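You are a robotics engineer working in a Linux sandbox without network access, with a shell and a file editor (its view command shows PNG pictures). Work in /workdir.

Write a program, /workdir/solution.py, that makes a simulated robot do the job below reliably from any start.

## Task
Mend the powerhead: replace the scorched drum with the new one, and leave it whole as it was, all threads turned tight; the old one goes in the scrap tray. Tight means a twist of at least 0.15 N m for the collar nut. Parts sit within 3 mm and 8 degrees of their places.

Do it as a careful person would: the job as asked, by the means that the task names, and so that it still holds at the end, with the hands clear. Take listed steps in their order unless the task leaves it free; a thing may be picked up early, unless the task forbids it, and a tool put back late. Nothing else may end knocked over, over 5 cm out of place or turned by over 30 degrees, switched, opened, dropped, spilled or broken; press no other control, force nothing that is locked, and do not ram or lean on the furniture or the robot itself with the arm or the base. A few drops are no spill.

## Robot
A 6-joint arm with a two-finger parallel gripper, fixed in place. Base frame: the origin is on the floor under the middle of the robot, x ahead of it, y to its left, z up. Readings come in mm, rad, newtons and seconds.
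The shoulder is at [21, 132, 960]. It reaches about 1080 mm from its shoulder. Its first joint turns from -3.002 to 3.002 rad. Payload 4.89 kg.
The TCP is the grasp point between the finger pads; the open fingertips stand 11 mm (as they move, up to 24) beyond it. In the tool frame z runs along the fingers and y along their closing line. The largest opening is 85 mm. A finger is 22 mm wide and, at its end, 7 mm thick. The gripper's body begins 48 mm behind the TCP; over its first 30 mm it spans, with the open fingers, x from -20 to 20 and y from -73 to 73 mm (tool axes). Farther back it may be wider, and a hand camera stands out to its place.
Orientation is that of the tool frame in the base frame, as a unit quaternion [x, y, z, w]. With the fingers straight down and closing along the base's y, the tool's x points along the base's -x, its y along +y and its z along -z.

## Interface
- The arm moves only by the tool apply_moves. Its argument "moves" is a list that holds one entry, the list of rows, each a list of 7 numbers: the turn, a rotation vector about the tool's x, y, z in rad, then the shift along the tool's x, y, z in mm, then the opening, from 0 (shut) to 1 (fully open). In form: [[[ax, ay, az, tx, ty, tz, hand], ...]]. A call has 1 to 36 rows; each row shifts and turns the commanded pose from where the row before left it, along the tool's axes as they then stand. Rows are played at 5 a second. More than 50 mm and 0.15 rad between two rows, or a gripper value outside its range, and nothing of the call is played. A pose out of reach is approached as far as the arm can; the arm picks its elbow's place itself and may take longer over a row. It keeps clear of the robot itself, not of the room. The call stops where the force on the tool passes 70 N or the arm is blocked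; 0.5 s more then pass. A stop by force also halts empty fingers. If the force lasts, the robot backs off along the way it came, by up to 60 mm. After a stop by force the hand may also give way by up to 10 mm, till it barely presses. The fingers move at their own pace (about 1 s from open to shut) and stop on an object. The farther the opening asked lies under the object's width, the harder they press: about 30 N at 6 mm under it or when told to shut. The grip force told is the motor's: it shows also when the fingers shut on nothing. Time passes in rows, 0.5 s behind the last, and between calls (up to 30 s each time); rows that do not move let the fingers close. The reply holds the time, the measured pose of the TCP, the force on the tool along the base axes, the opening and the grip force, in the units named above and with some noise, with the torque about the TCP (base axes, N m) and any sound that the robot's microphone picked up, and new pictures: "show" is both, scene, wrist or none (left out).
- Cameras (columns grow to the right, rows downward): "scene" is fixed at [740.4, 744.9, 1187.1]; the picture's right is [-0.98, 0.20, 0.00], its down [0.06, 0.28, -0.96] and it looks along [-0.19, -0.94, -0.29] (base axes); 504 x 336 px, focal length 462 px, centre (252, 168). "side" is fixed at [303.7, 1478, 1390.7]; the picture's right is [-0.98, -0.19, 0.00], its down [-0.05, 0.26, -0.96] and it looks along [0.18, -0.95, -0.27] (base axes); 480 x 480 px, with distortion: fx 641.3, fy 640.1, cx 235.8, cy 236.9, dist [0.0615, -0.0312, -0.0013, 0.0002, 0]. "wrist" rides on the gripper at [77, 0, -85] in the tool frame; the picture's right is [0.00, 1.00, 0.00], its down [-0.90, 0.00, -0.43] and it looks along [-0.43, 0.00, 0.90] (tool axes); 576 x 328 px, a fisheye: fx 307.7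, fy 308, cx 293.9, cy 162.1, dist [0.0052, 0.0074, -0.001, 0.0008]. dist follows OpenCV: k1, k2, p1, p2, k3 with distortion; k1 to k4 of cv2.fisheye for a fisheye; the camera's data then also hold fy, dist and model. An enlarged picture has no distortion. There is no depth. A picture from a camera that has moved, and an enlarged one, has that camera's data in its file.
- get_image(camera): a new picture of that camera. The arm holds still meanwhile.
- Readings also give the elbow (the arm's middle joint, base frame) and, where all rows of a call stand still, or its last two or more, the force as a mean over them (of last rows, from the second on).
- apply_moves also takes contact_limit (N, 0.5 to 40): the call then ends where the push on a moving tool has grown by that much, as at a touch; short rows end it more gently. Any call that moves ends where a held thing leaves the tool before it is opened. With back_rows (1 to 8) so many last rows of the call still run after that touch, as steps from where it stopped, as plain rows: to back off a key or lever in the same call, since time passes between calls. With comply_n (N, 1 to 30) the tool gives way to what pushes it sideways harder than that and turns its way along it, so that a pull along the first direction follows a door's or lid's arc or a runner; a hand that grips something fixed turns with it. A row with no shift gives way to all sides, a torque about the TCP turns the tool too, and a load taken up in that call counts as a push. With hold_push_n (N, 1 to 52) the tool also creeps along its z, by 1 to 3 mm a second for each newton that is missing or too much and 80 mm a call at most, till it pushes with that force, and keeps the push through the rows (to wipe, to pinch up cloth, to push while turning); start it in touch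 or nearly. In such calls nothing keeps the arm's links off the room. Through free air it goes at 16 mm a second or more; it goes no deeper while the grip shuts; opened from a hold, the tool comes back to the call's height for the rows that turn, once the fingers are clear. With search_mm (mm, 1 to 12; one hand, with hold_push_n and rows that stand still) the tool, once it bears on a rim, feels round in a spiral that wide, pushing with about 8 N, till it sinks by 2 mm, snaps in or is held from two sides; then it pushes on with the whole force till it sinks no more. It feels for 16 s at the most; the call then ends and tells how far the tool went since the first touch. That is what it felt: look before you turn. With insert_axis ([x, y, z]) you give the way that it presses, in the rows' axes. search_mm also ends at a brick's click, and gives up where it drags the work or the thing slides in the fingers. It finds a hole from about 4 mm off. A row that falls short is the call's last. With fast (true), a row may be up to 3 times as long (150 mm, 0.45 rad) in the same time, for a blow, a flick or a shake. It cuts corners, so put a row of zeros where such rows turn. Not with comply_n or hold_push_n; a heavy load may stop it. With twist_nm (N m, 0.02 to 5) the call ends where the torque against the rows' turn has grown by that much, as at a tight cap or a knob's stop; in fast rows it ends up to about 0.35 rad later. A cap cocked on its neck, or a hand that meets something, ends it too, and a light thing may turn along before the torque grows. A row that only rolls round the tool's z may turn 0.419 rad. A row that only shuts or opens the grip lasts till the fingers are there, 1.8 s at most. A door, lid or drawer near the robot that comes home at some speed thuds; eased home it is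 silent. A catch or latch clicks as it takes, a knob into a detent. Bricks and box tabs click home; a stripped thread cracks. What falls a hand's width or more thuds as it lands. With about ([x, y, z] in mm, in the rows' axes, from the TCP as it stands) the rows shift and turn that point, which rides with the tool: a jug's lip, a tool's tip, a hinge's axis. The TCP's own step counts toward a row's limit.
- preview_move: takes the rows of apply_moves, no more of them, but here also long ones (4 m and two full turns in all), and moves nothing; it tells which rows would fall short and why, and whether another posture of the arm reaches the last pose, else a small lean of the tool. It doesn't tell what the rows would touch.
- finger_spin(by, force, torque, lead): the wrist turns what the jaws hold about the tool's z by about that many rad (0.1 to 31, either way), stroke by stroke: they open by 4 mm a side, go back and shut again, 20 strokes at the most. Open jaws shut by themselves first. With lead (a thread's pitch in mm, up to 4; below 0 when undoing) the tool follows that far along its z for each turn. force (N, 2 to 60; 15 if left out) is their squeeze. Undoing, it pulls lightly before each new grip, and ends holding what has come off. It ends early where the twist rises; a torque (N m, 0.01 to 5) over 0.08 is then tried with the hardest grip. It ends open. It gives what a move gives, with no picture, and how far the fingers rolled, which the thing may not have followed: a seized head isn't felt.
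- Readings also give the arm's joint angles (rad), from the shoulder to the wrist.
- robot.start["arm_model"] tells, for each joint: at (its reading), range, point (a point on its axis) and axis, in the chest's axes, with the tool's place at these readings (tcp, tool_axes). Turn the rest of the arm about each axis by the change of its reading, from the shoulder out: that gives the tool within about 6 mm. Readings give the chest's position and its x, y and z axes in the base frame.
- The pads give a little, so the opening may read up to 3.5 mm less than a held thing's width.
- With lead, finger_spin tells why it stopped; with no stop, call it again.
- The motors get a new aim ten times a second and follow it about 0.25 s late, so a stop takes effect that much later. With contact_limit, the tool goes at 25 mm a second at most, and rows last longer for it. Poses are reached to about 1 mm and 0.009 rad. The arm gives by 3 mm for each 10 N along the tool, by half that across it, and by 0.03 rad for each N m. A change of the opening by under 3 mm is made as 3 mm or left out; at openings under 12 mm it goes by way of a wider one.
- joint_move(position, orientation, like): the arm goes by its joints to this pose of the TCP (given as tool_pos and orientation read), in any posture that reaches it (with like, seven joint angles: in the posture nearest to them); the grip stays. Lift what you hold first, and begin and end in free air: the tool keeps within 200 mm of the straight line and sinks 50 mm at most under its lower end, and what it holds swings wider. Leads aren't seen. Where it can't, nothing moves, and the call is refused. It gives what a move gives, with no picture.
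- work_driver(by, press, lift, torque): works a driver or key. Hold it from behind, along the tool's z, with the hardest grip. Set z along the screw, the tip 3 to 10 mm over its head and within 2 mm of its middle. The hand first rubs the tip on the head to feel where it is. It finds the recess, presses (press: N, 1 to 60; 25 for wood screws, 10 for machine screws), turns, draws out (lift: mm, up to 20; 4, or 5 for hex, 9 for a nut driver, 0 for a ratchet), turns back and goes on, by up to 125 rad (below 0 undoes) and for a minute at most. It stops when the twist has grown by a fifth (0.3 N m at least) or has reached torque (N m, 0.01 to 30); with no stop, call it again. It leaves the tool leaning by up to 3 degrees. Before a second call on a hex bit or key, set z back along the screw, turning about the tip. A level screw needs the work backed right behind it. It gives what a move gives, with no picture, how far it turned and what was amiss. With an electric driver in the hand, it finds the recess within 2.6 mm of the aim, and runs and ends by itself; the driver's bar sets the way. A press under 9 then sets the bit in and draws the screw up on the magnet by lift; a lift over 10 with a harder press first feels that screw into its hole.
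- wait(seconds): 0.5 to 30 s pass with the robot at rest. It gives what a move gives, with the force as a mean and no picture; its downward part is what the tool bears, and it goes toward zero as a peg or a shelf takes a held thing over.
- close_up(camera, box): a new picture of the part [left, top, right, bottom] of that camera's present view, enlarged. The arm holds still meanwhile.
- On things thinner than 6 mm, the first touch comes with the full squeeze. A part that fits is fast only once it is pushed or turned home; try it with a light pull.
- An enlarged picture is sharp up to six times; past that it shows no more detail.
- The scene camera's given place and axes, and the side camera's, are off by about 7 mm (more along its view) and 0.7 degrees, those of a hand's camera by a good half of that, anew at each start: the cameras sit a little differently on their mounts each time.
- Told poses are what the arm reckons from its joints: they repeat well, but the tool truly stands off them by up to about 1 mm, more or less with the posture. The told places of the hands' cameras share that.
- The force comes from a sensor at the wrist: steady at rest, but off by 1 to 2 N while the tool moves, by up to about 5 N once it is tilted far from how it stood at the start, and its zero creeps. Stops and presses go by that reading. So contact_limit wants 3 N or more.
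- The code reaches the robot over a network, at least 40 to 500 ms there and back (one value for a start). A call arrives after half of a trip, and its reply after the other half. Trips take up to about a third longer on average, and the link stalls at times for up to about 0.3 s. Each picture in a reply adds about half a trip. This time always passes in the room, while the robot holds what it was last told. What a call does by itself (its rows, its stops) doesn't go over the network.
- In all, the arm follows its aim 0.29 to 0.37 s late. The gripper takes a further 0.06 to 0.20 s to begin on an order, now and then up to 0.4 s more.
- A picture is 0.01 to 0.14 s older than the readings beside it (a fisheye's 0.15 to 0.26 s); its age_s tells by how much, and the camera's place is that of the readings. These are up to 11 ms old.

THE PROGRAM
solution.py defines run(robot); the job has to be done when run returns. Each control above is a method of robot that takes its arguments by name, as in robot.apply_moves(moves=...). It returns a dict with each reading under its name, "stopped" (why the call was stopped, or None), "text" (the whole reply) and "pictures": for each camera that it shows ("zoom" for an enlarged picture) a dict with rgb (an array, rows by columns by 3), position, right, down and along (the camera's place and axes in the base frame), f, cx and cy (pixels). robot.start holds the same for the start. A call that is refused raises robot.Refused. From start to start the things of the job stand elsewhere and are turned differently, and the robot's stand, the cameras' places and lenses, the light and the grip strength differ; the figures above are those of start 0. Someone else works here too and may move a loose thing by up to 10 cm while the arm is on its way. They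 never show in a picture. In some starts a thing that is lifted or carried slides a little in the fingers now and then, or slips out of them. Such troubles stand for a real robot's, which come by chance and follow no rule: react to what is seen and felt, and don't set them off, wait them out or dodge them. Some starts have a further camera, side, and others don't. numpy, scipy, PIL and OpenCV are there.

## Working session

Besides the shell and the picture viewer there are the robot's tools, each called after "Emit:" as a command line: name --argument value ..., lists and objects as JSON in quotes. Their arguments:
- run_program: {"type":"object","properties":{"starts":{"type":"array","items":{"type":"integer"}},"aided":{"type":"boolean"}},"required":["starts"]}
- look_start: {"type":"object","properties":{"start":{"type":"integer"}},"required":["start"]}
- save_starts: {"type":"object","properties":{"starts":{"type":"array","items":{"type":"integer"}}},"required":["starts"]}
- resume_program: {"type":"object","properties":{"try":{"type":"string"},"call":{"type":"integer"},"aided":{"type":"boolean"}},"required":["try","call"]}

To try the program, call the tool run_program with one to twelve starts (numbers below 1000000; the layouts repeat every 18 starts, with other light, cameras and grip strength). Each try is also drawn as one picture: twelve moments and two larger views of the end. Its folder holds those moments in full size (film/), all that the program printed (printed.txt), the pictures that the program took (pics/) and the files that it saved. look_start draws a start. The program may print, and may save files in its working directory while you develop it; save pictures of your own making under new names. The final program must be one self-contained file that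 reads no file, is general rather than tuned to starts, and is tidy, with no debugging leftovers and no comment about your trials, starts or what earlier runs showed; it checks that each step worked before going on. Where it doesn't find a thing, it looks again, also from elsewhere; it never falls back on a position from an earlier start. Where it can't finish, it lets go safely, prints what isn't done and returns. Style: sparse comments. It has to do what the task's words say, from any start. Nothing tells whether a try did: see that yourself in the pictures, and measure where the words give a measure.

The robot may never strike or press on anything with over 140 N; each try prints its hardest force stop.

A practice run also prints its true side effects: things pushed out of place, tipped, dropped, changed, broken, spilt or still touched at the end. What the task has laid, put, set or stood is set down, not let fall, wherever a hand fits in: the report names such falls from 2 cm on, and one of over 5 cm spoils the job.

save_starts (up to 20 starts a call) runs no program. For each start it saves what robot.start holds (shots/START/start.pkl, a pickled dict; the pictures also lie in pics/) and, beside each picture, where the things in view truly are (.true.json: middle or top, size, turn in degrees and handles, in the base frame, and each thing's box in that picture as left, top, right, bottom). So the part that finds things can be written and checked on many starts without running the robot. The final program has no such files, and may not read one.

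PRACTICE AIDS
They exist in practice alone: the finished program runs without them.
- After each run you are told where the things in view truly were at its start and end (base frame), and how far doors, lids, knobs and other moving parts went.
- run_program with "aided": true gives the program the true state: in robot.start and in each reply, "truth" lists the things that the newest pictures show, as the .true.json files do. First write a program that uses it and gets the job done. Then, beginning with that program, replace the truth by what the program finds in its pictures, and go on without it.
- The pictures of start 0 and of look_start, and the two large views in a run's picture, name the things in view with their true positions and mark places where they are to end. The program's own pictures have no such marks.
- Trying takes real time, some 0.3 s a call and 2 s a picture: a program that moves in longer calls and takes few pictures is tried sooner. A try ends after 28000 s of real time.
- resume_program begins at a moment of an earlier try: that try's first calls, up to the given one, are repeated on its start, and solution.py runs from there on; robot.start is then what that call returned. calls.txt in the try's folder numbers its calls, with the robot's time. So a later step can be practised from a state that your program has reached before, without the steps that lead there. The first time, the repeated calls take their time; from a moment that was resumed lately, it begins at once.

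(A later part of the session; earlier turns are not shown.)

```bash
cd /workdir && cat src/a_vision.py; cat dev/route.py; sed -n 1,200p dev/drop.py
```

```text
"""Replace the scorched clutch drum of the powerhead. Lengths are in mm, angles in rad."""
from dataclasses import dataclass
from functools import lru_cache
from itertools import islice, product

import cv2
import numpy as np
from scipy.ndimage import maximum_filter, maximum_filter1d, minimum_filter
from scipy.optimize import least_squares, minimize
from scipy.spatial.transform import Rotation as Rot

UP = np.array([0., 0., 1.])
SIXTH = np.pi / 3
CHANCE = 0.2  # how well an edge matches clutter


class Trouble(Exception):
    """A step did not work."""


class Retry(Trouble):
    """A step did not work, but can be begun again."""


class Slipped(Retry):
    """The held part left the fingers."""


def turn(angle):
    c, s = np.cos(angle), np.sin(angle)
    return np.array([[c, -s, 0], [s, c, 0], [0, 0, 1.]])


def nearest(angle, to, period=2 * np.pi):
    return to + (angle - to + period / 2) % period - period / 2


def apart(a, b):
    return float(np.hypot(a[0] - b[0], a[1] - b[1]))


def level(point, z):
    return np.array([point[0], point[1], z], float)


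def fan(middle, half, step):
    n = int(np.ceil(half / step))
    return middle + np.arange(-n, n + 1) * step


def circle(diameter, sides=24, at=(0, 0)):
    a = (np.arange(sides) + 0.5) * 2 * np.pi / sides
    return diameter / 2 * np.column_stack([np.cos(a), np.sin(a)]) + at


def hexagon(flats):
    return circle(flats * 2 / np.sqrt(3), 6)


def oblong(length, width, at=(0, 0)):
    return np.array([[1, 1], [-1, 1], [-1, -1], [1, -1]]) * [length / 2, width / 2] + at


# ---------------------------------------------------------------- seeing

class View:
    """A picture with its camera, corrected by the measured error of the mount."""

    def __init__(self, pic, mount=np.zeros(6)):
        self.pic = pic
        axes = np.array([pic['right'], pic['down'], pic['along']], float)
        self.pos = np.asarray(pic['position'], float) + mount[:3] @ axes
        self.axes = Rot.from_rotvec(mount[3:]).as_matrix() @ axes

    def pixel(self, points):
        pic = self.pic
        x, y, z = np.moveaxis((points - self.pos) @ self.axes.T, -1, 0)
        if pic.get('model') == 'fisheye':
            r = np.hypot(x, y) + 1e-9
            t = np.arctan2(r, z)
            k = t * np.polyval([*pic['dist'][::-1], 1], t * t) / r
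        else:
            k = 1 / np.maximum(z, 1e-3)
        return np.stack([pic['cx'] + pic['f'] * k * x, pic['cy'] + pic.get('fy', pic['f']) * k * y], -1)

    def shows(self, points):
        q = self.pixel(points)
        return bool((q > 4).all() and (q < np.array(self.pic['rgb'].shape[1::-1]) - 4).all())

    def colours(self, points):
        rgb = self.pic['rgb']
        x, y = np.moveaxis(np.clip(self.pixel(points), 0, np.array(rgb.shape[1::-1]) - 1).astype(int), -1, 0)
        return rgb[y, x].astype(float)

    def plan(self, centre, half, res):
        """The level plane round centre as seen from straight above, at res pixels a mm."""
        n = int(round(half * res))
        steps = np.arange(-n, n + 1) / res
        grid = np.stack([*np.meshgrid(steps, steps), np.zeros((2 * n + 1,) * 2)], -1)
        q = (self.pixel(grid + centre) - 0.5).astype(np.float32)
        rgb = self.pic['rgb'].astype(np.float32)
        density = min(np.linalg.norm(q[n, n + 1] - q[n, n]), 12)
        if density > 1.3:
            rgb = cv2.GaussianBlur(rgb, (0, 0), 0.45 * density)
        image = cv2.remap(rgb, q[..., 0], q[..., 1], cv2.INTER_LINEAR, borderMode=cv2.BORDER_REPLICATE)
        return image, ((q > 0) & (q < np.array(rgb.shape[1::-1]) - 1)).all(-1)


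def rim(corners, z=0., facing=False, spacing=0.2):
    """An outline: edge points as x, y, z, outward heading, and whether they show only on the camera's side."""
    sides = []
    for p, q in zip(corners, np.roll(corners, -1, 0)):
        n = max(round(np.linalg.norm(q - p) / spacing), 1)
        rest = np.tile([z, np.arctan2(p[0] - q[0], q[1] - p[1]), facing], (n, 1))
        sides.append(np.column_stack([p + (q - p) * (np.arange(n)[:, None] + 0.5) / n, rest]))
    return np.vstack(sides)


def ring(diameter, z=0., facing=False):
    return rim(circle(diameter, int(diameter * 16)), z, facing)


def join(*outlines):
    return np.vstack(outlines)


def heading(angles):
    return np.column_stack([np.cos(angles), np.sin(angles), np.zeros(len(angles))])


def edge_field(image, seen):
    """Edge directions as doubled-angle vectors, about 1 long on every clear edge."""
    soft = cv2.GaussianBlur(np.sqrt(image + 8), (0, 0), 1.2)
    gx, gy = cv2.Sobel(soft, -1, 1, 0) / 8, cv2.Sobel(soft, -1, 0, 1) / 8
    xx, yy, xy = (gx * gx).sum(-1), (gy * gy).sum(-1), (gx * gy).sum(-1)
    size = np.sqrt(xx + yy) + 1e-6
    weight = seen / (size * np.hypot(cv2.dilate(size, np.ones((7, 7), np.uint8)), 0.06))
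    return np.dstack([(xx - yy) * weight, 2 * xy * weight]).astype(np.float32)


def sketch(points, tangents, eye):
    """Where edge points fall on the level plane through the origin, their doubled-angle normals, and their length."""
    a, b = (p[:, :2] - (eye - p)[:, :2] * (p[:, 2] / (eye - p)[:, 2])[:, None] for p in (points, points + 0.1 * tangents))
    run = (b - a) @ [1, 1j] + 1e-9
    normals = -run * run / abs(run) / abs(run).sum()
    return a, np.column_stack([normals.real, normals.imag]), 10 * abs(run).sum()


def stencil(outline, yaw, eye):
    points, outward = outline[:, :3] @ turn(yaw).T, heading(outline[:, 3] + yaw)
    sight = eye - points
    keep = (outline[:, 4] == 0) | ((sight * outward).sum(1) > 0.2 * np.hypot(sight[:, 0], sight[:, 1]))
    return sketch(points[keep], np.cross(UP, outward[keep]), eye)[:2]


def kernel(xy, vectors, n):
    out = np.zeros((2 * n + 1, 2 * n + 1, 2), np.float32)
    cell, frac = np.divmod(xy + n, 1)
    cell = cell.astype(int)
    for dx, dy in ((0, 0), (0, 1), (1, 0), (1, 1)):
        share = np.abs((1 - dx - frac[:, 0]) * (1 - dy - frac[:, 1]))
        np.add.at(out, (cell[:, 1] + dy, cell[:, 0] + dx), vectors * share[:, None])
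    return out


def vertex(a, b, c):
    return float(np.clip(0.5 * (a - c) / min(a - 2 * b + c, -1e-9), -1, 1))


@dataclass
class Fit:
    pos: np.ndarray
    yaw: float
    score: float


def best(fits):
    return max(fits, key=lambda fit: fit.score)


def match(view, outline, centre, span, res, yaws=(0.,)):
    """Where, within span of centre and at its height, the outline lies best on the picture's edges."""
    stencils = [stencil(outline, yaw, view.pos - centre) for yaw in yaws]
    n, m = int(max(np.abs(xy).max() for xy, _ in stencils) * res) + 2, int(span * res) + 1
    field = edge_field(*view.plan(centre, (n + m) / res, res))
    maps = np.array([cv2.matchTemplate(field, kernel(xy * res, normals, n), cv2.TM_CCORR) for xy, normals in stencils])
    inner = maps[:, 1:-1, 1:-1]
    k, j, i = np.add(np.unravel_index(inner.argmax(), inner.shape), (0, 1, 1))
    shift = np.array([i - m + vertex(*maps[k, j, i - 1:i + 2]), j - m + vertex(*maps[k, j - 1:j + 2, i]), 0])
    yaw = yaws[k]
    if 0 < k < len(yaws) - 1:
        yaw += vertex(*maps[k - 1:k + 2, j - 1:j + 2, i - 1:i + 2].max((1, 2))) * (yaws[1] - yaws[0])
    return Fit(centre + shift / res, float(yaw), float(maps[k, j, i]))


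def measure(view, outline, centre, span, yaw=0., slack=0., res=6.):
    """A coarse match, then a fine one; the yaw is sought within slack."""
    size = np.abs(outline[:, :2]).max()
    step = min(0.1, 3 / res / size * 2)
    fit = match(view, outline, centre, span, res / 3, fan(yaw, slack, step))
    return match(view, outline, fit.pos, 5 / res, res, fan(fit.yaw, step if slack else 0, step / 4))


def along_sight(view, points, z):
    away = points - view.pos
    return view.pos + away * (z - view.pos[2]) / away[..., 2:]


def biggest_patch(view, tone, centre, half, res):
    """Middle and area of the largest patch of a colour on the level plane round centre."""
    image, seen = view.plan(centre, half, res)
    mask = cv2.morphologyEx((tone(*np.moveaxis(image, -1, 0)) & seen).astype(np.uint8), cv2.MORPH_OPEN, np.ones((3, 3)))
    count, _, stats, middles = cv2.connectedComponentsWithStats(mask)
    if count == 1:
        return centre, 0.
    k = 1 + stats[1:, cv2.CC_STAT_AREA].argmax()
    return centre + np.append((middles[k] - len(mask) // 2) / res, 0), stats[k, cv2.CC_STAT_AREA] / res ** 2


def red(r, g, b):
    return (r > 1.9 * g + 10) & (r > 1.7 * b + 10)


def green(r, g, b):
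    return (g > 1.08 * r + 2) & (g > b + 2)


def tinted(rgb, tint):
    """Which colours have about that tint: the logarithms of red and of blue over green."""
    logs = np.log(rgb + 10)
    return np.linalg.norm(logs[..., ::2] - logs[..., 1:2] - tint, axis=-1) < 0.2 + 0.1 * np.hypot(*tint)


def changes(earlier, view, centre, radius, tint, res=0.8):
    """Spots of about that radius and tint that no earlier view from the same place shows, the plainest first."""
    def soft(image):
        return cv2.GaussianBlur(np.sqrt(image + 8), (0, 0), 1.2)

    image, seen = view.plan(centre, 230, res)
    new, near, mask = soft(image), np.ones((3, 3)), seen & tinted(image, tint)
    for old in (soft(other.plan(centre, 230, res)[0]) for other in earlier):
        old *= np.median(new[seen] / old[seen], axis=0)
        mask &= np.maximum(new - cv2.dilate(old, near), cv2.erode(old, near) - new).max(-1) > 0.7
    share = cv2.GaussianBlur(mask.astype(np.float32), (0, 0), 0.6 * radius * res)
    rows, columns = np.nonzero((share > 0.1) & (share == maximum_filter(share, int(3 * radius * res))))
    DBG['shares'] = np.sort(share[rows, columns])[::-1]  #DBG
    return [centre + (np.array([columns[k], rows[k], len(mask) // 2]) - len(mask) // 2) / res
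            for k in np.argsort(-share[rows, columns])]


class Shape:
    """Upright prisms (corners, top, bottom): the solid ones less the hollow ones."""

    def __init__(self, solid, hollow):
        self.solid, self.hollow = solid, hollow
        self.cloud = join(*(rim(corners, z, spacing=16) for corners, *ends in solid for z in ends))[:, :3]
        self.middle = (self.cloud.min(0) + self.cloud.max(0)) / 2
        self.size = np.linalg.norm(self.cloud - self.middle, axis=1).max()
        self.faces = [[(rim(c, spacing=1e9), top, bottom) for c, top, bottom in prisms] for prisms in (solid, hollow)]
        grid = np.array(list(product(*np.linspace(self.cloud.min(0), self.cloud.max(0), 16)[1:-1].T)))
        self.inside = grid[self.holds(grid, 0.5)] - self.middle
        spacing, edges = self.size / 16, []
        for corners, top, bottom in solid + hollow:
            for z in sorted({z for _, *ends in solid + hollow for z in ends if bottom <= z <= top}):
                loop = rim(corners, z, spacing=spacing)
                out = heading(loop[:, 3])
                real = sum(self.holds(loop[:, :3] + a * out + b * UP) for a in (-0.1, 0.1) for b in (-0.1, 0.1)) % 2 == 1
                step = np.linalg.norm(corners - np.roll(corners, 1, 0), axis=1).sum() / len(loop)
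                edges.append(np.hstack([loop[:, :3], step * np.cross(UP, out), 0 * out, 0 * out])[real])
            outs = heading(rim(corners, spacing=1e9)[:, 3])
            for corner, a, b in zip(corners, outs, np.roll(outs, 1, 0)):
                line = np.array([level(corner, z) for z in np.arange(bottom + spacing / 2, top, spacing)]).reshape(-1, 3)
                line = line[self.holds(line - 0.1 * (a + b)) != self.holds(line + 0.1 * (a + b))]
                smooth = a @ b > 0.9
                edges.append(np.hstack([line, np.tile([*(spacing * UP), *(a * smooth), *(b * smooth)], (len(line), 1))]))
        self.edges = np.vstack(edges)

    def turned(self, axes):
        return (self.cloud - self.middle) @ axes.T

    def holds(self, points, margin=0.):
        def within(prisms, margin):
            inside = np.zeros(points.shape[:-1], bool)
            for sides, top, bottom in prisms:
                out = heading(sides[:, 3])
                between = (points[..., 2] < top - margin) & (points[..., 2] > bottom + margin)
                inside[between] |= (points[between] @ out.T < (sides[:, :3] * out).sum(1) - margin).all(-1)
            return inside

        return within(self.faces[0], margin) & ~within(self.faces[1], -margin)

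    def showing(self, axes, eye):
        """Points and tangents of the edges seen from eye, about the middle of the turned shape."""
        eye = eye @ axes + self.middle
        points, tangents, a, b = np.split(self.edges, 4, axis=1)
        sight = eye - points
        sight /= np.linalg.norm(sight, axis=1)[:, None]
        keep = (a * sight).sum(1) * (b * sight).sum(1) <= 0
        rays = points[keep] + np.geomspace(0.03, 1.8, 14)[:, None, None] * self.size * sight[keep]
        keep[keep] = ~self.holds(rays, 0.05).any(0)
        return (points[keep] - self.middle) @ axes.T, tangents[keep] @ axes.T


def locate(views, shape, centre, span, attitudes, things):
    """Score, middle and axes of the shape, however it lies among the things, from several views."""
    res = 14 / shape.size
    n, m = 30, int(1.7 * span * res)
    fields = {k: [edge_field(*view.plan(centre, (n + m) / res, k * res)) for view in views] for k in (1, 2, 4)}
    eyes = [view.pos - centre for view in views]
    across = fan(0, span, 1 / res)
    grid = np.stack(np.meshgrid(across, across, fan(0, 0.7 * span, 1.5 / res)), -1)
    ground = things.floors(centre + grid[:, :, 0].reshape(-1, 3)).reshape(grid.shape[:2]) - centre[2]
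    over_lowest, over_highest = (grid[..., 2] - spread(ground, 29)[..., None] for spread in (minimum_filter, maximum_filter))
    cells = [np.clip(np.rint((along_sight(view, centre + grid, centre[2]) - centre)[..., :2] * res) + m, 0, 2 * m).astype(int)
             @ [1, 2 * m + 1] for view in views]

    def guess(axes):
        drop, total = -shape.turned(axes)[:, 2].min(), 0
        rests = (over_lowest > drop - 3 / res) & (over_highest < drop + 1.5 / res)
        if not rests.any():
            return -np.inf, np.zeros(3), axes
        for eye, field, cell in zip(eyes, fields[1], cells):
            xy, normals, length = sketch(*shape.showing(axes, eye), eye)
            total += (cv2.matchTemplate(field, kernel(xy * res, normals, n), cv2.TM_CCORR).ravel()[cell[rests]] - CHANCE) * length
        return total.max(), grid[rests][total.argmax()], axes

    def polish(offset, axes, k):
        edges = [shape.showing(axes, eye - offset) for eye in eyes]

        def cost(x):
            twist, total = Rot.from_rotvec(x[3:] / shape.size).as_matrix().T, 0
            for (points, tangents), eye, field in zip(edges, eyes, fields[k]):
                xy, normals, length = sketch(points @ twist + offset + x[:3], tangents @ twist, eye)
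                cell = (xy * k * res + len(field) // 2).astype(np.float32)
                total -= ((cv2.remap(field, cell[None], None, cv2.INTER_LINEAR)[0] * normals).sum() - CHANCE) * length
            return total / len(views) / (2 * np.pi * shape.size)

        simplex = np.vstack([np.zeros(6), np.eye(6)]) * 2 / (k * res)
        found = minimize(cost, simplex[0], method='Nelder-Mead', options=dict(initial_simplex=simplex, xatol=0.05, fatol=1e-3))
        offset, axes = offset + found.x[:3], Rot.from_rotvec(found.x[3:] / shape.size).as_matrix() @ axes
        cloud = centre + offset + shape.turned(axes)
        return -found.fun - 2 * things.sunk(cloud, 0.22 * shape.size), offset, axes

    def pick(guesses, count):
        ranked = sorted(guesses, key=lambda guess: -guess[0])
        kinds = {np.digitize(g[2][2, 2], (-0.98, -0.5, 0.5, 0.98)): g for g in ranked[::-1]}
        return ranked[:count] + [g for g in kinds.values() if g[0] < ranked[count - 1][0]]

    guesses = list(map(guess, attitudes))
    for count, k in ((16, 1), (8, 2), (3, 4), (1, 4)):
        guesses = [polish(offset, axes, k) for _, offset, axes in pick(guesses, count)]
    DBG['alts'] = [(round(g[0], 2), round(np.degrees(np.arccos(g[2][2, 2])))) for g in guesses]  #DBG
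    score, offset, axes = pick(guesses, 1)[0]
    return score, centre + offset, axes
import sys; sys.path.insert(0,'/workdir/dev')
from drop import *
from scipy.ndimage import maximum_filter1d
from collections import Counter
HOME={'retaining collar':(335,12,21),'cup washer':(405,35,5.5),'rim sprocket':(277,8,19)}
def path2(J,F,part,via):
    home=HOME[part.name]; a=J.arm; J.held=part; J.frame.yaw=S.nearest(F.yaw,np.pi*1.25); a.opening=0.; a.width=J.grasp_width=part.width
    J.grasp=np.array([0,0,S.tip_length(part.width)-part.depth]); J.grasp_axes=np.diag([1.,-1,-1])
    pts=[np.array([*F.at(0,0,126.3+part.height+8+J.grasp[2]),J.front,0,0,0])]+[np.array([*F.at(*v,0),J.front,0,0,0]) for v in via]+[np.array([*F.at(*home[:2],home[2]+12+J.grasp[2]),J.front,0,0,0])]
    way=np.vstack([np.linspace(p,q,int(S.apart(p,q)/25)+2)[:-1] for p,q in zip(pts,pts[1:])]+[pts[-1]])
    need=maximum_filter1d(J.safe_heights(way),3); need[[0,-1]]=np.maximum(need,way[:,2])[[0,-1]]
    way[:,2]=np.minimum(np.maximum.accumulate(need),np.maximum.accumulate(need[::-1])[::-1]); J.held=None
    return np.array([F.local(p[:3])-[0,0,J.grasp[2]] for p in way])
def where(l):
    u,v,z=l
    if -58<u<147 and -55<v<46 and z>80: return 'top' if z>104 else 'ledge' if v<-26 else 'CREV'
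    if z>60: return 'fins'
    if -100<u<175 and v>0: return 'behind'
    if -100<u<175: return 'front'
    return 'open'
def one(a):
    name,via,n,plan=a
    J,F=job(); part=stage(J,F,name); P=path2(J,F,part,via); m=model(J,F,part,0.6); rng=np.random.default_rng(1)
    s=np.r_[0,np.cumsum(np.linalg.norm(np.diff(P,axis=0),axis=1))]; C=Counter(); bad=[]
    for k in range(n):
        t=rng.uniform(0,s[-1]); p,q=(np.array([np.interp(x,s,c) for c in P.T]) for x in (t,t+1))
        r=fall(m,F,part,p,(q-p)*175*rng.choice([-1,1]),rng)
        w='OFF' if r is None else where(F.local(r[0]))
        if plan and r is not None and w!='open':
            part.lost=False; J.adopt(part,*r)
            if J.plain_yaw(part) is None and J.best_grip(part,[]) is None: w+='-nogrip'; bad.append((*F.local(r[0]).round().astype(int).tolist(),round(np.degrees(np.arccos(r[1][2,2])))))
        C[w]+=1
    return f'{name} {via} len {s[-1]:.0f} {dict(sorted(C.items()))} {bad}\n   z {P[:,2].round().astype(int).tolist()}'
if __name__=='__main__':
    with Pool(2) as p:
        for r in p.imap(one,[(nm,via,int(sys.argv[1]),int(sys.argv[2])) for nm in sys.argv[4:] for via in eval(sys.argv[3])]): print(r,flush=True)
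"""my own rough physics: rest poses of parts let fall along the carry path"""
import sys; sys.path.insert(0,'/workdir/dev')
from cov import *
import mujoco
def geoms(frame,F,blocks):
    out=''
    for u0,u1,v0,v1,z0,z1,r in blocks:
        c=F.local(frame.at((u0+u1)/2,(v0+v1)/2,(z0+z1)/2))/1000; yaw=frame.yaw-F.yaw
        if z1-z0<=0: continue
        if u0==u1 and v0==v1: out+=f'<geom type="cylinder" size="{r/1e3} {(z1-z0)/2e3}" pos="{c[0]} {c[1]} {c[2]}"/>'
        else: out+=f'<geom type="box" size="{((u1-u0)/2+r)/1e3} {((v1-v0)/2+r)/1e3} {(z1-z0)/2e3}" pos="{c[0]} {c[1]} {c[2]}" euler="0 0 {np.degrees(yaw)}"/>'
    return out
def model(J,F,part,damp=0.6):
    w=geoms(F,F,[(-450,800,-112,450,-30,0,0)]+S.POWERHEAD_BLOCKS[1:])+geoms(J.board,F,S.BOARD_BLOCKS)+geoms(J.tray,F,S.TRAY_BLOCKS)
    a=np.arctan(S.LEAFLET_SLOPE); c=F.local(J.leaflet.at(0,150*np.sin(a)+3,150*np.cos(a)))/1e3
    w+=f'<geom type="box" size="0.21 0.002 0.16" pos="{c[0]} {c[1]} {c[2]}" quat="{" ".join(map(str,np.roll((S.Rot.from_euler("z",J.leaflet.yaw-F.yaw)*S.Rot.from_euler("x",-a)).as_quat(),1)))}"/>'
    for p in J.known(part): w+=geoms(p.blocks()[0],F,p.blocks()[1])
    meshes=g=''
    for k,(c,t,b) in enumerate(part.shape.solid):
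        if len(c)>6: g+=f'<geom type="cylinder" size="{np.hypot(*c[0])/1e3} {(t-b)/2e3}" pos="0 0 {(t+b)/2e3}" density="5000"/>'
        else:
            meshes+=f'<mesh name="m{k}" vertex="{" ".join(str(x/1e3) for p in c for z in (t,b) for x in (*p,z))}"/>'; g+=f'<geom type="mesh" mesh="m{k}" density="5000"/>'
    return mujoco.MjModel.from_xml_string(f'<mujoco><option timestep="0.001" cone="elliptic"/><default><geom solref="0.004 {damp}" friction="0.6 0.005 0.00006" condim="6"/></default><asset>{meshes}</asset><worldbody>{w}<body><freejoint/>{g}</body></worldbody></mujoco>')
def fall(m,F,part,pos,vel,rng):
    d=mujoco.MjData(m); d.qpos[:3]=pos/1e3; d.qpos[3:]=np.roll(S.Rot.from_rotvec([*rng.normal(0,.08,2),rng.uniform(-3,3)]).as_quat(),1)
    d.qvel[:3]=vel/1e3; d.qvel[3:]=rng.normal(0,1.5,3)
    for k in range(40):
        mujoco.mj_step(m,d,100)
        if d.qpos[2]<-0.05: return None
        if k>2 and np.abs(d.qvel).max()<0.01: break
    ax=S.turn(F.yaw)@S.Rot.from_quat(np.roll(d.qpos[3:],-1)).as_matrix()
    return F.at(*d.qpos[:3]*1e3)+ax@part.shape.middle,ax
def path(J,F,part):
    """the part's top along the carry from its seat to its home"""
    home={'collar nut':(405,-30,13),'retaining collar':(335,12,21),'cup washer':(405,35,5.5),'rim sprocket':(277,8,19)}[part.name]
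    seat=(125,0,144) if part.name=='collar nut' else (0,0,126.3)
    a=J.arm; J.held=part; J.frame.yaw=S.nearest(F.yaw,np.pi*1.25); a.opening=0.; a.width=J.grasp_width=part.width
    J.grasp=np.array([0,0,S.tip_length(part.width)-part.depth]); J.grasp_axes=np.diag([1.,-1,-1])
    a.aim=np.array([*F.at(*seat[:2],seat[2]+part.height+10+J.grasp[2]),J.front,0,0,0]); out=[a.aim]
    a.follow=lambda poses,**k: out.extend(poses)
    J.travel(F.at(*home[:2],home[2]+12+J.grasp[2]),J.front); J.held=None
    return np.array([F.local(p[:3])-[0,0,J.grasp[2]] for p in out])
def sample(name,n,seed=0,damp=0.6):
    J,F=job(); part=stage(J,F,name); P=path(J,F,part); m=model(J,F,part,damp); rng=np.random.default_rng(seed)
    s=np.r_[0,np.cumsum(np.linalg.norm(np.diff(P,axis=0),axis=1))]; out=[]
    for k in range(n):
        t=rng.uniform(0,s[-1]); p,q=(np.array([np.interp(x,s,c) for c in P.T]) for x in (t,t+1))
        out.append((p,fall(m,F,part,p,(q-p)*175*rng.choice([-1,1]),rng)))
    return J,F,part,P,out
if __name__=='__main__':
    for name in ('nut','collar','washer','sprocket'):
        for damp in (1,.5,.25):
            J,F,part,P,out=sample(name,150,0,damp)
            d=np.array([S.apart(F.local(r[0]),p) for p,r in out if r]); t=np.array([np.degrees(np.arccos(r[1][2,2])) for p,r in out if r])
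            print(name,damp,'off',sum(r is None for p,r in out),'dist',np.percentile(d,[25,50,75,95]),'tilt',np.histogram(t,[0,5,70,110,175,181])[0])
        print(P.T)
```

```bash
cd /workdir && ls runs | tail -30; grep -n "RETRY\|set down\|STOP\|SLID\|lowered clutch" runs/032_start57/log.txt | head; grep -n -B12 -A6 "RETRY" runs/032_start58/log.txt | cut -c1-220 | head -60
```

```text
028_start4
028_start7
029_start20
029_start23
029_start26
029_start29
029_start32
029_start35
030_start36
030_start38
030_start41
030_start44
031_start37
031_start40
031_start43
031_start46
031_start49
031_start52
032_start54
032_start55
032_start56
032_start57
032_start58
032_start59
032_start60
032_start61
032_start62
032_start63
032_start64
032_start65
54:set down collar nut off by 0.7
86:set down collar nut off by 1.4
102:set down clutch cover off by 9.3
105:set down clutch cover off by 7.7
106:STOP there is no room to set the clutch cover down
86-===== take off the cover
87-  [235] travel<spot n=17  p=[ 28.6   0.9 196.2] d=[-0.7 -1.  -0.2] yaw=225 f=[-0.1   0.44  0.22] tz=0.0 w=46.4  
88-spot clutch cover #19: [ 13.  -0. 146.] yaw=-134.9 s=0.89 T[ 46.3  -0.2 126. ] y-135 t0 z[826.0, 866.0]
89-  [236] grip<take n=2  p=[ 27.8   0.9 175.5] d=[-0.8 -0.9 -0.5] yaw=225 f=[-0.2  0.5  1. ] tz=0.01 w=38.4  
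90-  [238] grip<take n=5 [5.0] p=[ 27.7   0.8 158.9] d=[-0.7 -0.8 -0.4] yaw=225 f=[-0.3  0.4  0.7] tz=0.02 w=38.4  
91-  [239] settle<grip n=1  p=[ 27.   -0.1 158.3] d=[ 0.   0.1 -0.6] yaw=225 f=[-0.2  0.4  0.7] tz=0.02 w=38.4  
92-  [240] fingers<shut_on n=2  p=[ 26.9  -0.2 158.3] d=[ 0.1  0.2 -0.6] yaw=225 f=[-0.29  0.43  1.04] tz=0.01 w=25.8  
93-hold [-13.93  -0.18  12.28] 25.8
94-gripped clutch cover #20: [ 12.5   0.  146. ] yaw=-134.8 s=0.63 T[ 45.5   0.5 126. ] y-135 t0 z[826.0, 866.0]
95-hold [-14.46  -0.24  12.28] 25.8
96-  [243] lift_out<pick n=9 [12.0] p=[ 26.7   0.  201.3] d=[ 0.3  0.  -0.6] yaw=225 f=[-0.3  1.  -2.3] tz=-0.01 w=25.8  
97-  [245] travel<touch_down n=28  p=[188.2   7.  216.8] d=[ 348.9   17.7 -144.4] yaw=225 f=[ 0.1 -0.3  0. ] tz=0.02 w=0.0 stopped in row 8: the held thing left the tool;  
98:RETRY clutch cover a part slipped out of the fingers [188.2   7.  216.8]
99-  [250] travel<views_of n=17  p=[141.1  57.4 192.2] d=[-0.3  0.   0. ] yaw=135 f=[-0.33 -0.64  0.07] tz=-0.01 w=85.1  {'heard': 'thud, thud'}
100-  [253] travel<views_of n=7  p=[205.7 -23.1 192.3] d=[ 0.1  0.5 -0.1] yaw=135 f=[-0.28  0.19 -0.79] tz=0.01 w=85.1  
101-  [255] travel<views_of n=7  p=[271.2  56.9 192.5] d=[-0.4  0.5 -0.3] yaw=135 f=[0.06 0.25 0.33] tz=-0.01 w=85.1  
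102-inspect clutch cover 23 at [205.8   7.4  62.2] s=0.15 c=0.00 [260.8 -16.6  13.3] tilt 12 T[ 116.3 -167.8 -700. ] y-154 t0 z[0.0, 40.0]
103-  [262] travel<look_from n=8  p=[180.1 -39.8 239.7] d=[-0.1 -0.2  0.3] yaw=135 f=[-0.61 -0.01  0.44] tz=-0.01 w=85.1  
104-changes 24 (180, -40, 240) [[-17.0, 40.0], [160.0, -132.0]] [0.33 0.15] T[ 116.3 -167.8 -700. ] y-154 t0 z[0.0, 40.0]
```

```bash
cd /workdir && for f in runs/0[0-3]*_start*/log.txt; do grep -H -B1 "RETRY clutch cover a part slipped" $f | grep -v RETRY | grep -v FORCED | cut -c1-190; done; echo; echo counts; for f in runs/0[0-3]*_start*/log.txt; do grep -B1 "RETRY .* slipped" $f | grep -A1 "stopped in row" | grep RETRY | awk '{print $2,$3}'; done | sort | uniq -c; ls runs/0*_start*/log.txt | wc -l
```

```text
--
--
runs/028_start16/log.txt-  [837] lift_out<pick n=69 [12.0] p=[421.8 119.1 101.3] d=[  0.5   0.3 293.9] yaw=225 f=[-0.8  0.6  0.4] tz=-0.03 w=0.0 stopped in row 10: the held thing left the to
--
runs/028_start16/log.txt-  [897] lift_out<pick n=4 [12.0] p=[538.   25.4  70.2] d=[ 0.2 -0.1 -0.5] yaw=225 f=[-0.5  0.  -0.1] tz=-0.03 w=0.0 stopped in row 4: the held thing left the tool;  
--
--
runs/028_start16/log.txt-  [1004] lift_out<pick n=69 [12.0] p=[422.7 120.7 105.1] d=[  0.2   0.3 290.1] yaw=225 f=[-0.2 -0.1 -0.3] tz=-0.04 w=0.0 stopped in row 11: the held thing left the t
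--
runs/028_start16/log.txt-  [1039] lift_out<pick n=69 [12.0] p=[422.3 119.6 299.9] d=[-0.6  0.4 95.3] yaw=222 f=[-0.3  0.2 -0.5] tz=-0.03 w=0.0 stopped in row 14: the held thing left the tool
--
--
--
--
--
--
--
--
--
runs/032_start58/log.txt-  [245] travel<touch_down n=28  p=[188.2   7.  216.8] d=[ 348.9   17.7 -144.4] yaw=225 f=[ 0.1 -0.3  0. ] tz=0.02 w=0.0 stopped in row 8: the held thing left the too
runs/032_start59/log.txt-  [518] travel<bring_over n=27  p=[443.9  22.5  80.9] d=[-416.6  -22.   128.3] yaw=225 f=[-0.3 -0.4 -0.7] tz=0.01 w=0.0 stopped in row 5: the held thing left the too

counts
      6 clutch cover
     15 collar nut
      3 cup washer
      3 new drum
      1 retaining collar
      4 rim sprocket
      2 scorched drum
83
```

```bash
cd /workdir && sed -n 86,106p runs/032_start57/log.txt | cut -c1-220; ls runs/032_start57 runs/032_start57/film runs/032_start58/film; grep -h "set down clutch cover" runs/0*_start*/log.txt | awk '{print $NF}' | sort -n | tr '\n' ' '
```

```text
set down collar nut off by 1.4
  [260] fingers<withdraw n=2  p=[334.2 -42.2  38.5] d=[0. 0. 0.] yaw=135 f=[-0.62  0.31  0.78] tz=0.01 w=31.3  
  [262] withdraw<let_go n=3  p=[333.9 -42.4  66.8] d=[ 0.2  0.2 -0.3] yaw=135 f=[ 0.05  0.37 -0.13] tz=-0.02 w=31.3  
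===== take off the cover
  [267] travel<spot n=17  p=[ 27.9   0.8 195.2] d=[ 0.3 -0.8  0.8] yaw=225 f=[-0.48  0.22  0.56] tz=-0.01 w=46.4  
spot clutch cover #19: [ 14.2   0.  146. ] yaw=-135.2 s=0.89 T[ 46.4   0.4 126.3] y-135 t0 z[826.0, 866.0]
  [269] grip<take n=2  p=[ 28.1   0.6 175. ] d=[ 0.1 -0.6  0. ] yaw=225 f=[-0.7  0.3  0.2] tz=0.01 w=38.3  
  [271] grip<take n=5 [5.0] p=[ 28.    0.6 158.4] d=[ 0.2 -0.6  0.1] yaw=225 f=[-0.3  0.   1. ] tz=-0.01 w=38.3  
  [272] settle<grip n=1  p=[ 28.6  -0.  158.4] d=[-0.4  0.  -0.7] yaw=225 f=[0.  0.  0.2] tz=-0.01 w=38.3  
  [274] fingers<shut_on n=2  p=[ 28.6  -0.1 158.5] d=[-0.4  0.1 -0.8] yaw=225 f=[ 0.01 -0.06  0.51] tz=0.01 w=26.1  
hold [-14.47  -0.01  12.37] 26.1
gripped clutch cover #20: [ 13.8  -0.2 146. ] yaw=-135.3 s=0.66 T[ 45.7  -0.3 126.3] y-135 t0 z[826.0, 866.0]
hold [-14.84   0.19  12.37] 26.1
  [278] lift_out<pick n=9 [12.0] p=[ 28.6  -0.2 201.6] d=[-0.4  0.2 -0.9] yaw=225 f=[-0.2  0.  -2.1] tz=-0.02 w=26.1  
  [285] travel<touch_down n=28  p=[536.5  25.2  73.8] d=[ 0.8  0.  -0.8] yaw=225 f=[-0.41 -0.4  -1.85] tz=0.0 w=26.1  
  [287] touch_down<land n=10 [4.0] p=[537.   25.4  62.4] d=[  0.3  -0.2 -14.4] yaw=225 f=[-0.1  0.4 -1.8] tz=0.0 w=26.1 stopped in row 7: the force on the tool changed  
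set down clutch cover off by 9.3
  [291] travel<touch_down n=12  p=[421.9 179.6  73.4] d=[ 0.9  0.6 -0.4] yaw=225 f=[-0.08 -0.2  -1.66] tz=-0.01 w=26.1  
  [293] touch_down<land n=10 [4.0] p=[422.  179.8  60.8] d=[  0.8   0.4 -12.8] yaw=225 f=[ 0.4  0.2 -2.4] tz=-0.03 w=26.1 stopped in row 7: the force on the tool changed  
set down clutch cover off by 7.7
STOP there is no room to set the clutch cover down
runs/032_start57:
calib.pkl
calls.txt
cams.txt
film
film.png
log.txt
pics
printed.txt
solution.py

runs/032_start57/film:
00_0s.png
01_20s.png
02_45s.png
03_59s.png
04_81s.png
05_104s.png
06_130s.png
07_157s.png
08_194s.png
09_228s.png
10_272s.png
11_302s.png

runs/032_start58/film:
00_0s.png
01_22s.png
02_54s.png
03_82s.png
04_106s.png
05_140s.png
06_167s.png
07_229s.png
08_276s.png
09_333s.png
10_416s.png
11_458s.png
-1.6 -1.3 -1.3 -0.7 -0.7 -0.7 -0.6 -0.6 -0.6 -0.6 -0.5 -0.48312481252071393 -0.39155448250994596 -0.3 -0.3 -0.3 -0.3 -0.3 -0.3 -0.3 -0.3 -0.2 -0.2 -0.2 -0.2 -0.2 -0.2 -0.2 -0.2 -0.2 -0.2 -0.1 -0.1 -0.1 -0.1 -0.1 -0.1 -0.1 -0.1 -0.1 -0.1 -0.1 -0.1 -0.1 -0.0 -0.0 -0.0 -0.0 0.0 0.0 0.0 0.0 0.08341022732031433 0.1 0.1 0.1 0.1 0.1 0.1 0.1 0.1 0.1 0.1 0.1 0.1 0.1 0.1 0.12704210599088128 0.2 0.2 0.2 0.2 0.2 0.2 0.2 0.26949556110889716 0.3 0.3 0.3 0.3 0.3623563288662126 0.4 0.4 0.4641084047508457 0.5 0.5 0.5000763479540637 0.6 0.6 0.6 0.7 0.7 0.8 0.9 2.1 2.2 2.3350469069155224 3.3 3.4 3.8 4.0 4.1 4.1 4.609236639605115 4.8 4.9 5.0 6.2 6.8 7.7 8.3 9.3 9.5 9.9 10.407118225556246 
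```

```bash
cd /workdir && for f in runs/0[0-3]*_start*/log.txt; do grep -H -A14 "RETRY clutch cover a part slipped" $f | grep -E "RETRY|inspect" | grep -A1 RETRY | sed -e 's/.*runs\///' -e 's/log.txt//' -e 's/clutch cover//' | cut -c1-170 | grep -v '^--'; done
```

```text
022_start12/:RETRY  a part slipped out of the fingers [388.3  19.1  91.2]
022_start12/-inspect  23 at [406.1  19.4  53.1] s=0.57 c=0.00 [316.8 -49.4  34.6] tilt 87 T[318.1  15.1  35.6] y-135 t2 z[733.0, 778.0]
022_start17/:RETRY  a part slipped out of the fingers [147.2   5.8 216.2]
022_start17/-inspect  23 at [165.5   5.6  63.1] s=0.19 c=0.72 [120.1  15.7 108.4] tilt 18 T[ 76.1  27.2 128.6] y-129 t27 z[806.0, 893.0]
023_start2/:RETRY  a part slipped out of the fingers [507.6  23.5  84.5]
023_start2/-inspect  71 at [525.9  23.3  51.9] s=0.82 c=0.91 [445.7  19.4  24.3] tilt 4 T[446.1  20.1  24.7] y-135 t3 z[720.0, 770.0]
023_start6/:RETRY  a part slipped out of the fingers [365.2  16.9  84.8]
023_start6/-inspect  97 at [382.9  16.8  52.2] s=0.77 c=0.93 [286.   13.4  27.9] tilt 6 T[286.3  12.7  27.8] y-135 t5 z[720.0, 776.0]
023_start8/:RETRY  a part slipped out of the fingers [293.8  12.7  90.5]
023_start8/-inspect  80 at [311.7  12.7  58.9] s=0.88 c=0.92 [277.4   8.   27.2] tilt 6 T[277.9   6.9  27.6] y-142 t5 z[720.0, 776.0]
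023_start9/:RETRY  a part slipped out of the fingers [243.8  11.4 192.7]
023_start9/-inspect  66 at [261.5  11.4  62.2] s=0.33 c=0.13 [179.8  36.8  84.1] tilt 46 T[166.1 -37.9  81.1] y-143 t49 z[707.0, 894.0]
026_start1/:RETRY  a part slipped out of the fingers [319.7  14.3  89.4]
026_start1/-inspect  99 at [337.9  14.1  52.2] s=0.79 c=0.90 [269.2   7.9  27.5] tilt 6 T[268.9   7.8  27.8] y-121 t5 z[720.0, 776.0]
026_start10/:RETRY  a part slipped out of the fingers [392.3  18.8  84.9]
026_start10/-inspect  70 at [410.   18.7  52.2] s=0.68 c=0.90 [298.4  12.3  29.5] tilt 2 T[299.   12.4  30.1] y-134 t1 z[729.0, 771.0]
026_start13/:RETRY  a part slipped out of the fingers [270.4  12.8  90.5]
026_start13/-inspect  70 at [288.4  12.5  58. ] s=0.85 c=0.92 [251.    8.6  30.5] tilt 2 T[250.6   8.7  31.9] y-134 t2 z[729.0, 776.0]
026_start3/:RETRY  a part slipped out of the fingers [295.3  12.7  90. ]
026_start3/-inspect  82 at [313.4  12.5  57.8] s=0.83 c=0.92 [266.4  10.6  27.6] tilt 6 T[267.   10.8  28.1] y-135 t5 z[720.0, 776.0]
028_start16/:RETRY  a part slipped out of the fingers [344.3  14.3  86.5]
028_start16/-inspect  92 at [362.1  13.8  52.2] s=0.72 c=0.92 [283.6  10.2  27.6] tilt 6 T[284.   10.3  28. ] y-136 t5 z[720.0, 776.0]
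028_start16/:RETRY  a part slipped out of the fingers [247.3  11.1 155.3]
028_start16/-inspect  102 at [265.1  10.7  62.2] s=0.71 c=0.94 [336.7  14.4  30.5] tilt 3 T[337.   15.4  31. ] y-135 t4 z[725.0, 778.0]
028_start16/:RETRY  a part slipped out of the fingers [421.8 119.1 101.3]
028_start16/-inspect  110 at [439.9 118.8  52.2] s=1.07 c=0.93 [441.2 117.2  20.8] tilt 3 T[441.4 118.9  20. ] y-135 t0 z[720.0, 760.0]
028_start16/:RETRY  a part slipped out of the fingers [538.   25.4  70.2]
028_start16/-inspect  117 at [555.3  25.2  39.1] s=1.04 c=0.93 [556.   27.3  19.6] tilt 4 T[556.9  28.   20. ] y-137 t0 z[720.0, 760.0]
028_start16/:RETRY  a part slipped out of the fingers [416.9  19.4  85.6]
028_start16/-inspect  122 at [435.2  19.3  52.2] s=0.76 c=0.92 [338.1  14.5  30.7] tilt 4 T[337.7  14.7  31. ] y-135 t4 z[725.0, 778.0]
028_start16/:RETRY  a part slipped out of the fingers [422.7 120.7 105.1]
028_start16/-inspect  130 at [440.8 120.4  52.2] s=1.06 c=0.93 [440.4 118.3  20.7] tilt 3 T[440.7 119.6  20. ] y-137 t0 z[720.0, 760.0]
028_start16/:RETRY  a part slipped out of the fingers [422.3 119.6 299.9]
028_start16/-inspect  135 at [441.  118.7  52.2] s=1.06 c=0.93 [440.7 118.3  20.9] tilt 3 T[440.7 119.6  20. ] y-137 t0 z[720.0, 760.0]
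028_start17/:RETRY  a part slipped out of the fingers [234.3  11.  184.8]
028_start17/-inspect  64 at [252.8  10.8  62.2] s=0.34 c=0.72 [184.9  -7.8  93.4] tilt 21 T[168.1  -7.9  90.6] y-118 t53 z[714.0, 909.0]
028_start17/:RETRY  a part slipped out of the fingers [250.3  12.4 216.5]
028_start17/-inspect  74 at [231.9  12.3  62.2] s=0.66 c=0.91 [285.7  22.5  28.4] tilt 5 T[284.7  22.9  28.6] y42 t8 z[719.0, 780.0]
028_start17/:RETRY  a part slipped out of the fingers [300.   13.9 134.8]
028_start17/-inspect  84 at [281.6  13.8  62.2] s=0.89 c=0.93 [256.3   4.4  36.3] tilt 4 T[255.    4.4  36.6] y34 t4 z[730.0, 783.0]
028_start4/:RETRY  a part slipped out of the fingers [392.3  17.5  84. ]
028_start4/-inspect  65 at [409.7  17.6  52.2] s=0.80 c=0.92 [318.9  12.5  32.4] tilt 4 T[318.9  13.2  31.8] y-135 t3 z[727.0, 778.0]
028_start4/:RETRY  a part slipped out of the fingers [259.4  11.6 122.8]
028_start4/-inspect  75 at [276.7  11.5  62.2] s=0.74 c=0.94 [358.2  18.7  23. ] tilt 4 T[358.5  18.9  24.8] y-140 t3 z[720.0, 770.0]
028_start4/:RETRY  a part slipped out of the fingers [270.   12.1  90.4]
028_start4/-inspect  85 at [289.2  12.   58.6] s=0.86 c=0.93 [261.5   7.6  28. ] tilt 5 T[261.6   8.2  27.8] y-136 t5 z[720.0, 776.0]
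028_start7/:RETRY  a part slipped out of the fingers [245.5  10.5 155.2]
028_start7/-inspect  77 at [264.4  10.5  62.2] s=0.89 c=0.89 [192.4  -5.5  85.4] tilt 42 T[192.1  -5.8  86.4] y-137 t41 z[725.0, 886.0]
028_start7/:RETRY  a part slipped out of the fingers [259.2  11.4 121.5]
028_start7/-inspect  87 at [277.2  11.3  62.2] s=0.74 c=0.93 [355.9  15.3  24.4] tilt 1 T[356.   16.3  27.4] y-139 t5 z[719.0, 774.0]
028_start7/:RETRY  a part slipped out of the fingers [257.1  11.7 122.3]
028_start7/-inspect  97 at [276.   11.6  62.2] s=0.81 c=0.91 [193.7  -7.9  83.2] tilt 40 T[193.5  -8.6  84.4] y-160 t41 z[722.0, 885.0]
029_start20/:RETRY  a part slipped out of the fingers [245.4  11.3 155.2]
029_start20/-inspect  38 at [264.3  11.3  62.2] s=0.97 c=0.89 [220.7  -9.9  72.7] tilt 31 T[221.9 -10.3  72.7] y-180 t31 z[724.0, 863.0]
029_start20/:RETRY  a part slipped out of the fingers [416.4 129.1 138.1]
029_start20/-inspect  43 at [433.9 128.9  52.2] s=1.06 c=0.94 [430.1 137.6  20.2] tilt 4 T[431.4 138.2  19.7] y-140 t0 z[720.0, 760.0]
029_start23/:RETRY  a part slipped out of the fingers [295.2  13.4  89.4]
029_start23/-inspect  35 at [313.1  13.5  57.8] s=0.82 c=0.92 [262.4   2.6  28. ] tilt 6 T[261.4   3.8  28. ] y-133 t5 z[720.0, 776.0]
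029_start23/:RETRY  a part slipped out of the fingers [304.7 148.   72.9]
029_start23/-inspect  43 at [322.8 148.2  40.1] s=1.02 c=0.93 [302.3 159.8  19.8] tilt 3 T[302.5 161.7  20. ] y-140 t0 z[720.0, 760.0]
029_start26/:RETRY  a part slipped out of the fingers [294.7  13.2  90.2]
029_start26/-inspect  28 at [312.1  13.5  58. ] s=0.77 c=0.89 [266.4   8.   27.6] tilt 6 T[266.3   7.6  28.2] y-132 t5 z[720.0, 776.0]
029_start29/:RETRY  a part slipped out of the fingers [221.7   9.2 215.4]
029_start29/-inspect  28 at [240.4   9.2  62.2] s=0.61 c=0.90 [180.5 -16.1  86.8] tilt 58 T[176.9 -18.5  95. ] y-109 t57 z[717.0, 914.0]
029_start29/:RETRY  a part slipped out of the fingers [490.9  72.8  72. ]
029_start29/-inspect  86 at [480.4  87.6  40.1] s=0.89 c=0.91 [444.8 110.6  20.2] tilt 2 T[445.6 113.1  20. ] y-38 t0 z[720.0, 760.0]
029_start32/:RETRY  a part slipped out of the fingers [513.9  20.6  74.9]
029_start32/-inspect  32 at [531.7  20.7  43.4] s=0.75 c=0.93 [438.3  16.2  24.4] tilt 5 T[438.9  16.1  24.4] y-135 t3 z[720.0, 770.0]
029_start35/:RETRY  a part slipped out of the fingers [245.9  10.8 155.9]
029_start35/-inspect  23 at [264.6  10.7  62.2] s=0.81 c=0.92 [191.3 -14.6  84.5] tilt 41 T[191.4 -14.1  83.8] y-153 t41 z[722.0, 886.0]
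032_start58/:RETRY  a part slipped out of the fingers [188.2   7.  216.8]
032_start58/-inspect  23 at [205.8   7.4  62.2] s=0.15 c=0.00 [260.8 -16.6  13.3] tilt 12 T[ 116.3 -167.8 -700. ] y-154 t0 z[0.0, 40.0]
032_start59/:RETRY  a part slipped out of the fingers [443.9  22.5  80.9]
032_start59/-inspect  61 at [462.8  22.1  49.7] s=0.90 c=0.91 [534.4  24.5  19. ] tilt 3 T[536.2  25.   20.6] y-137 t0 z[720.0, 760.0]
```

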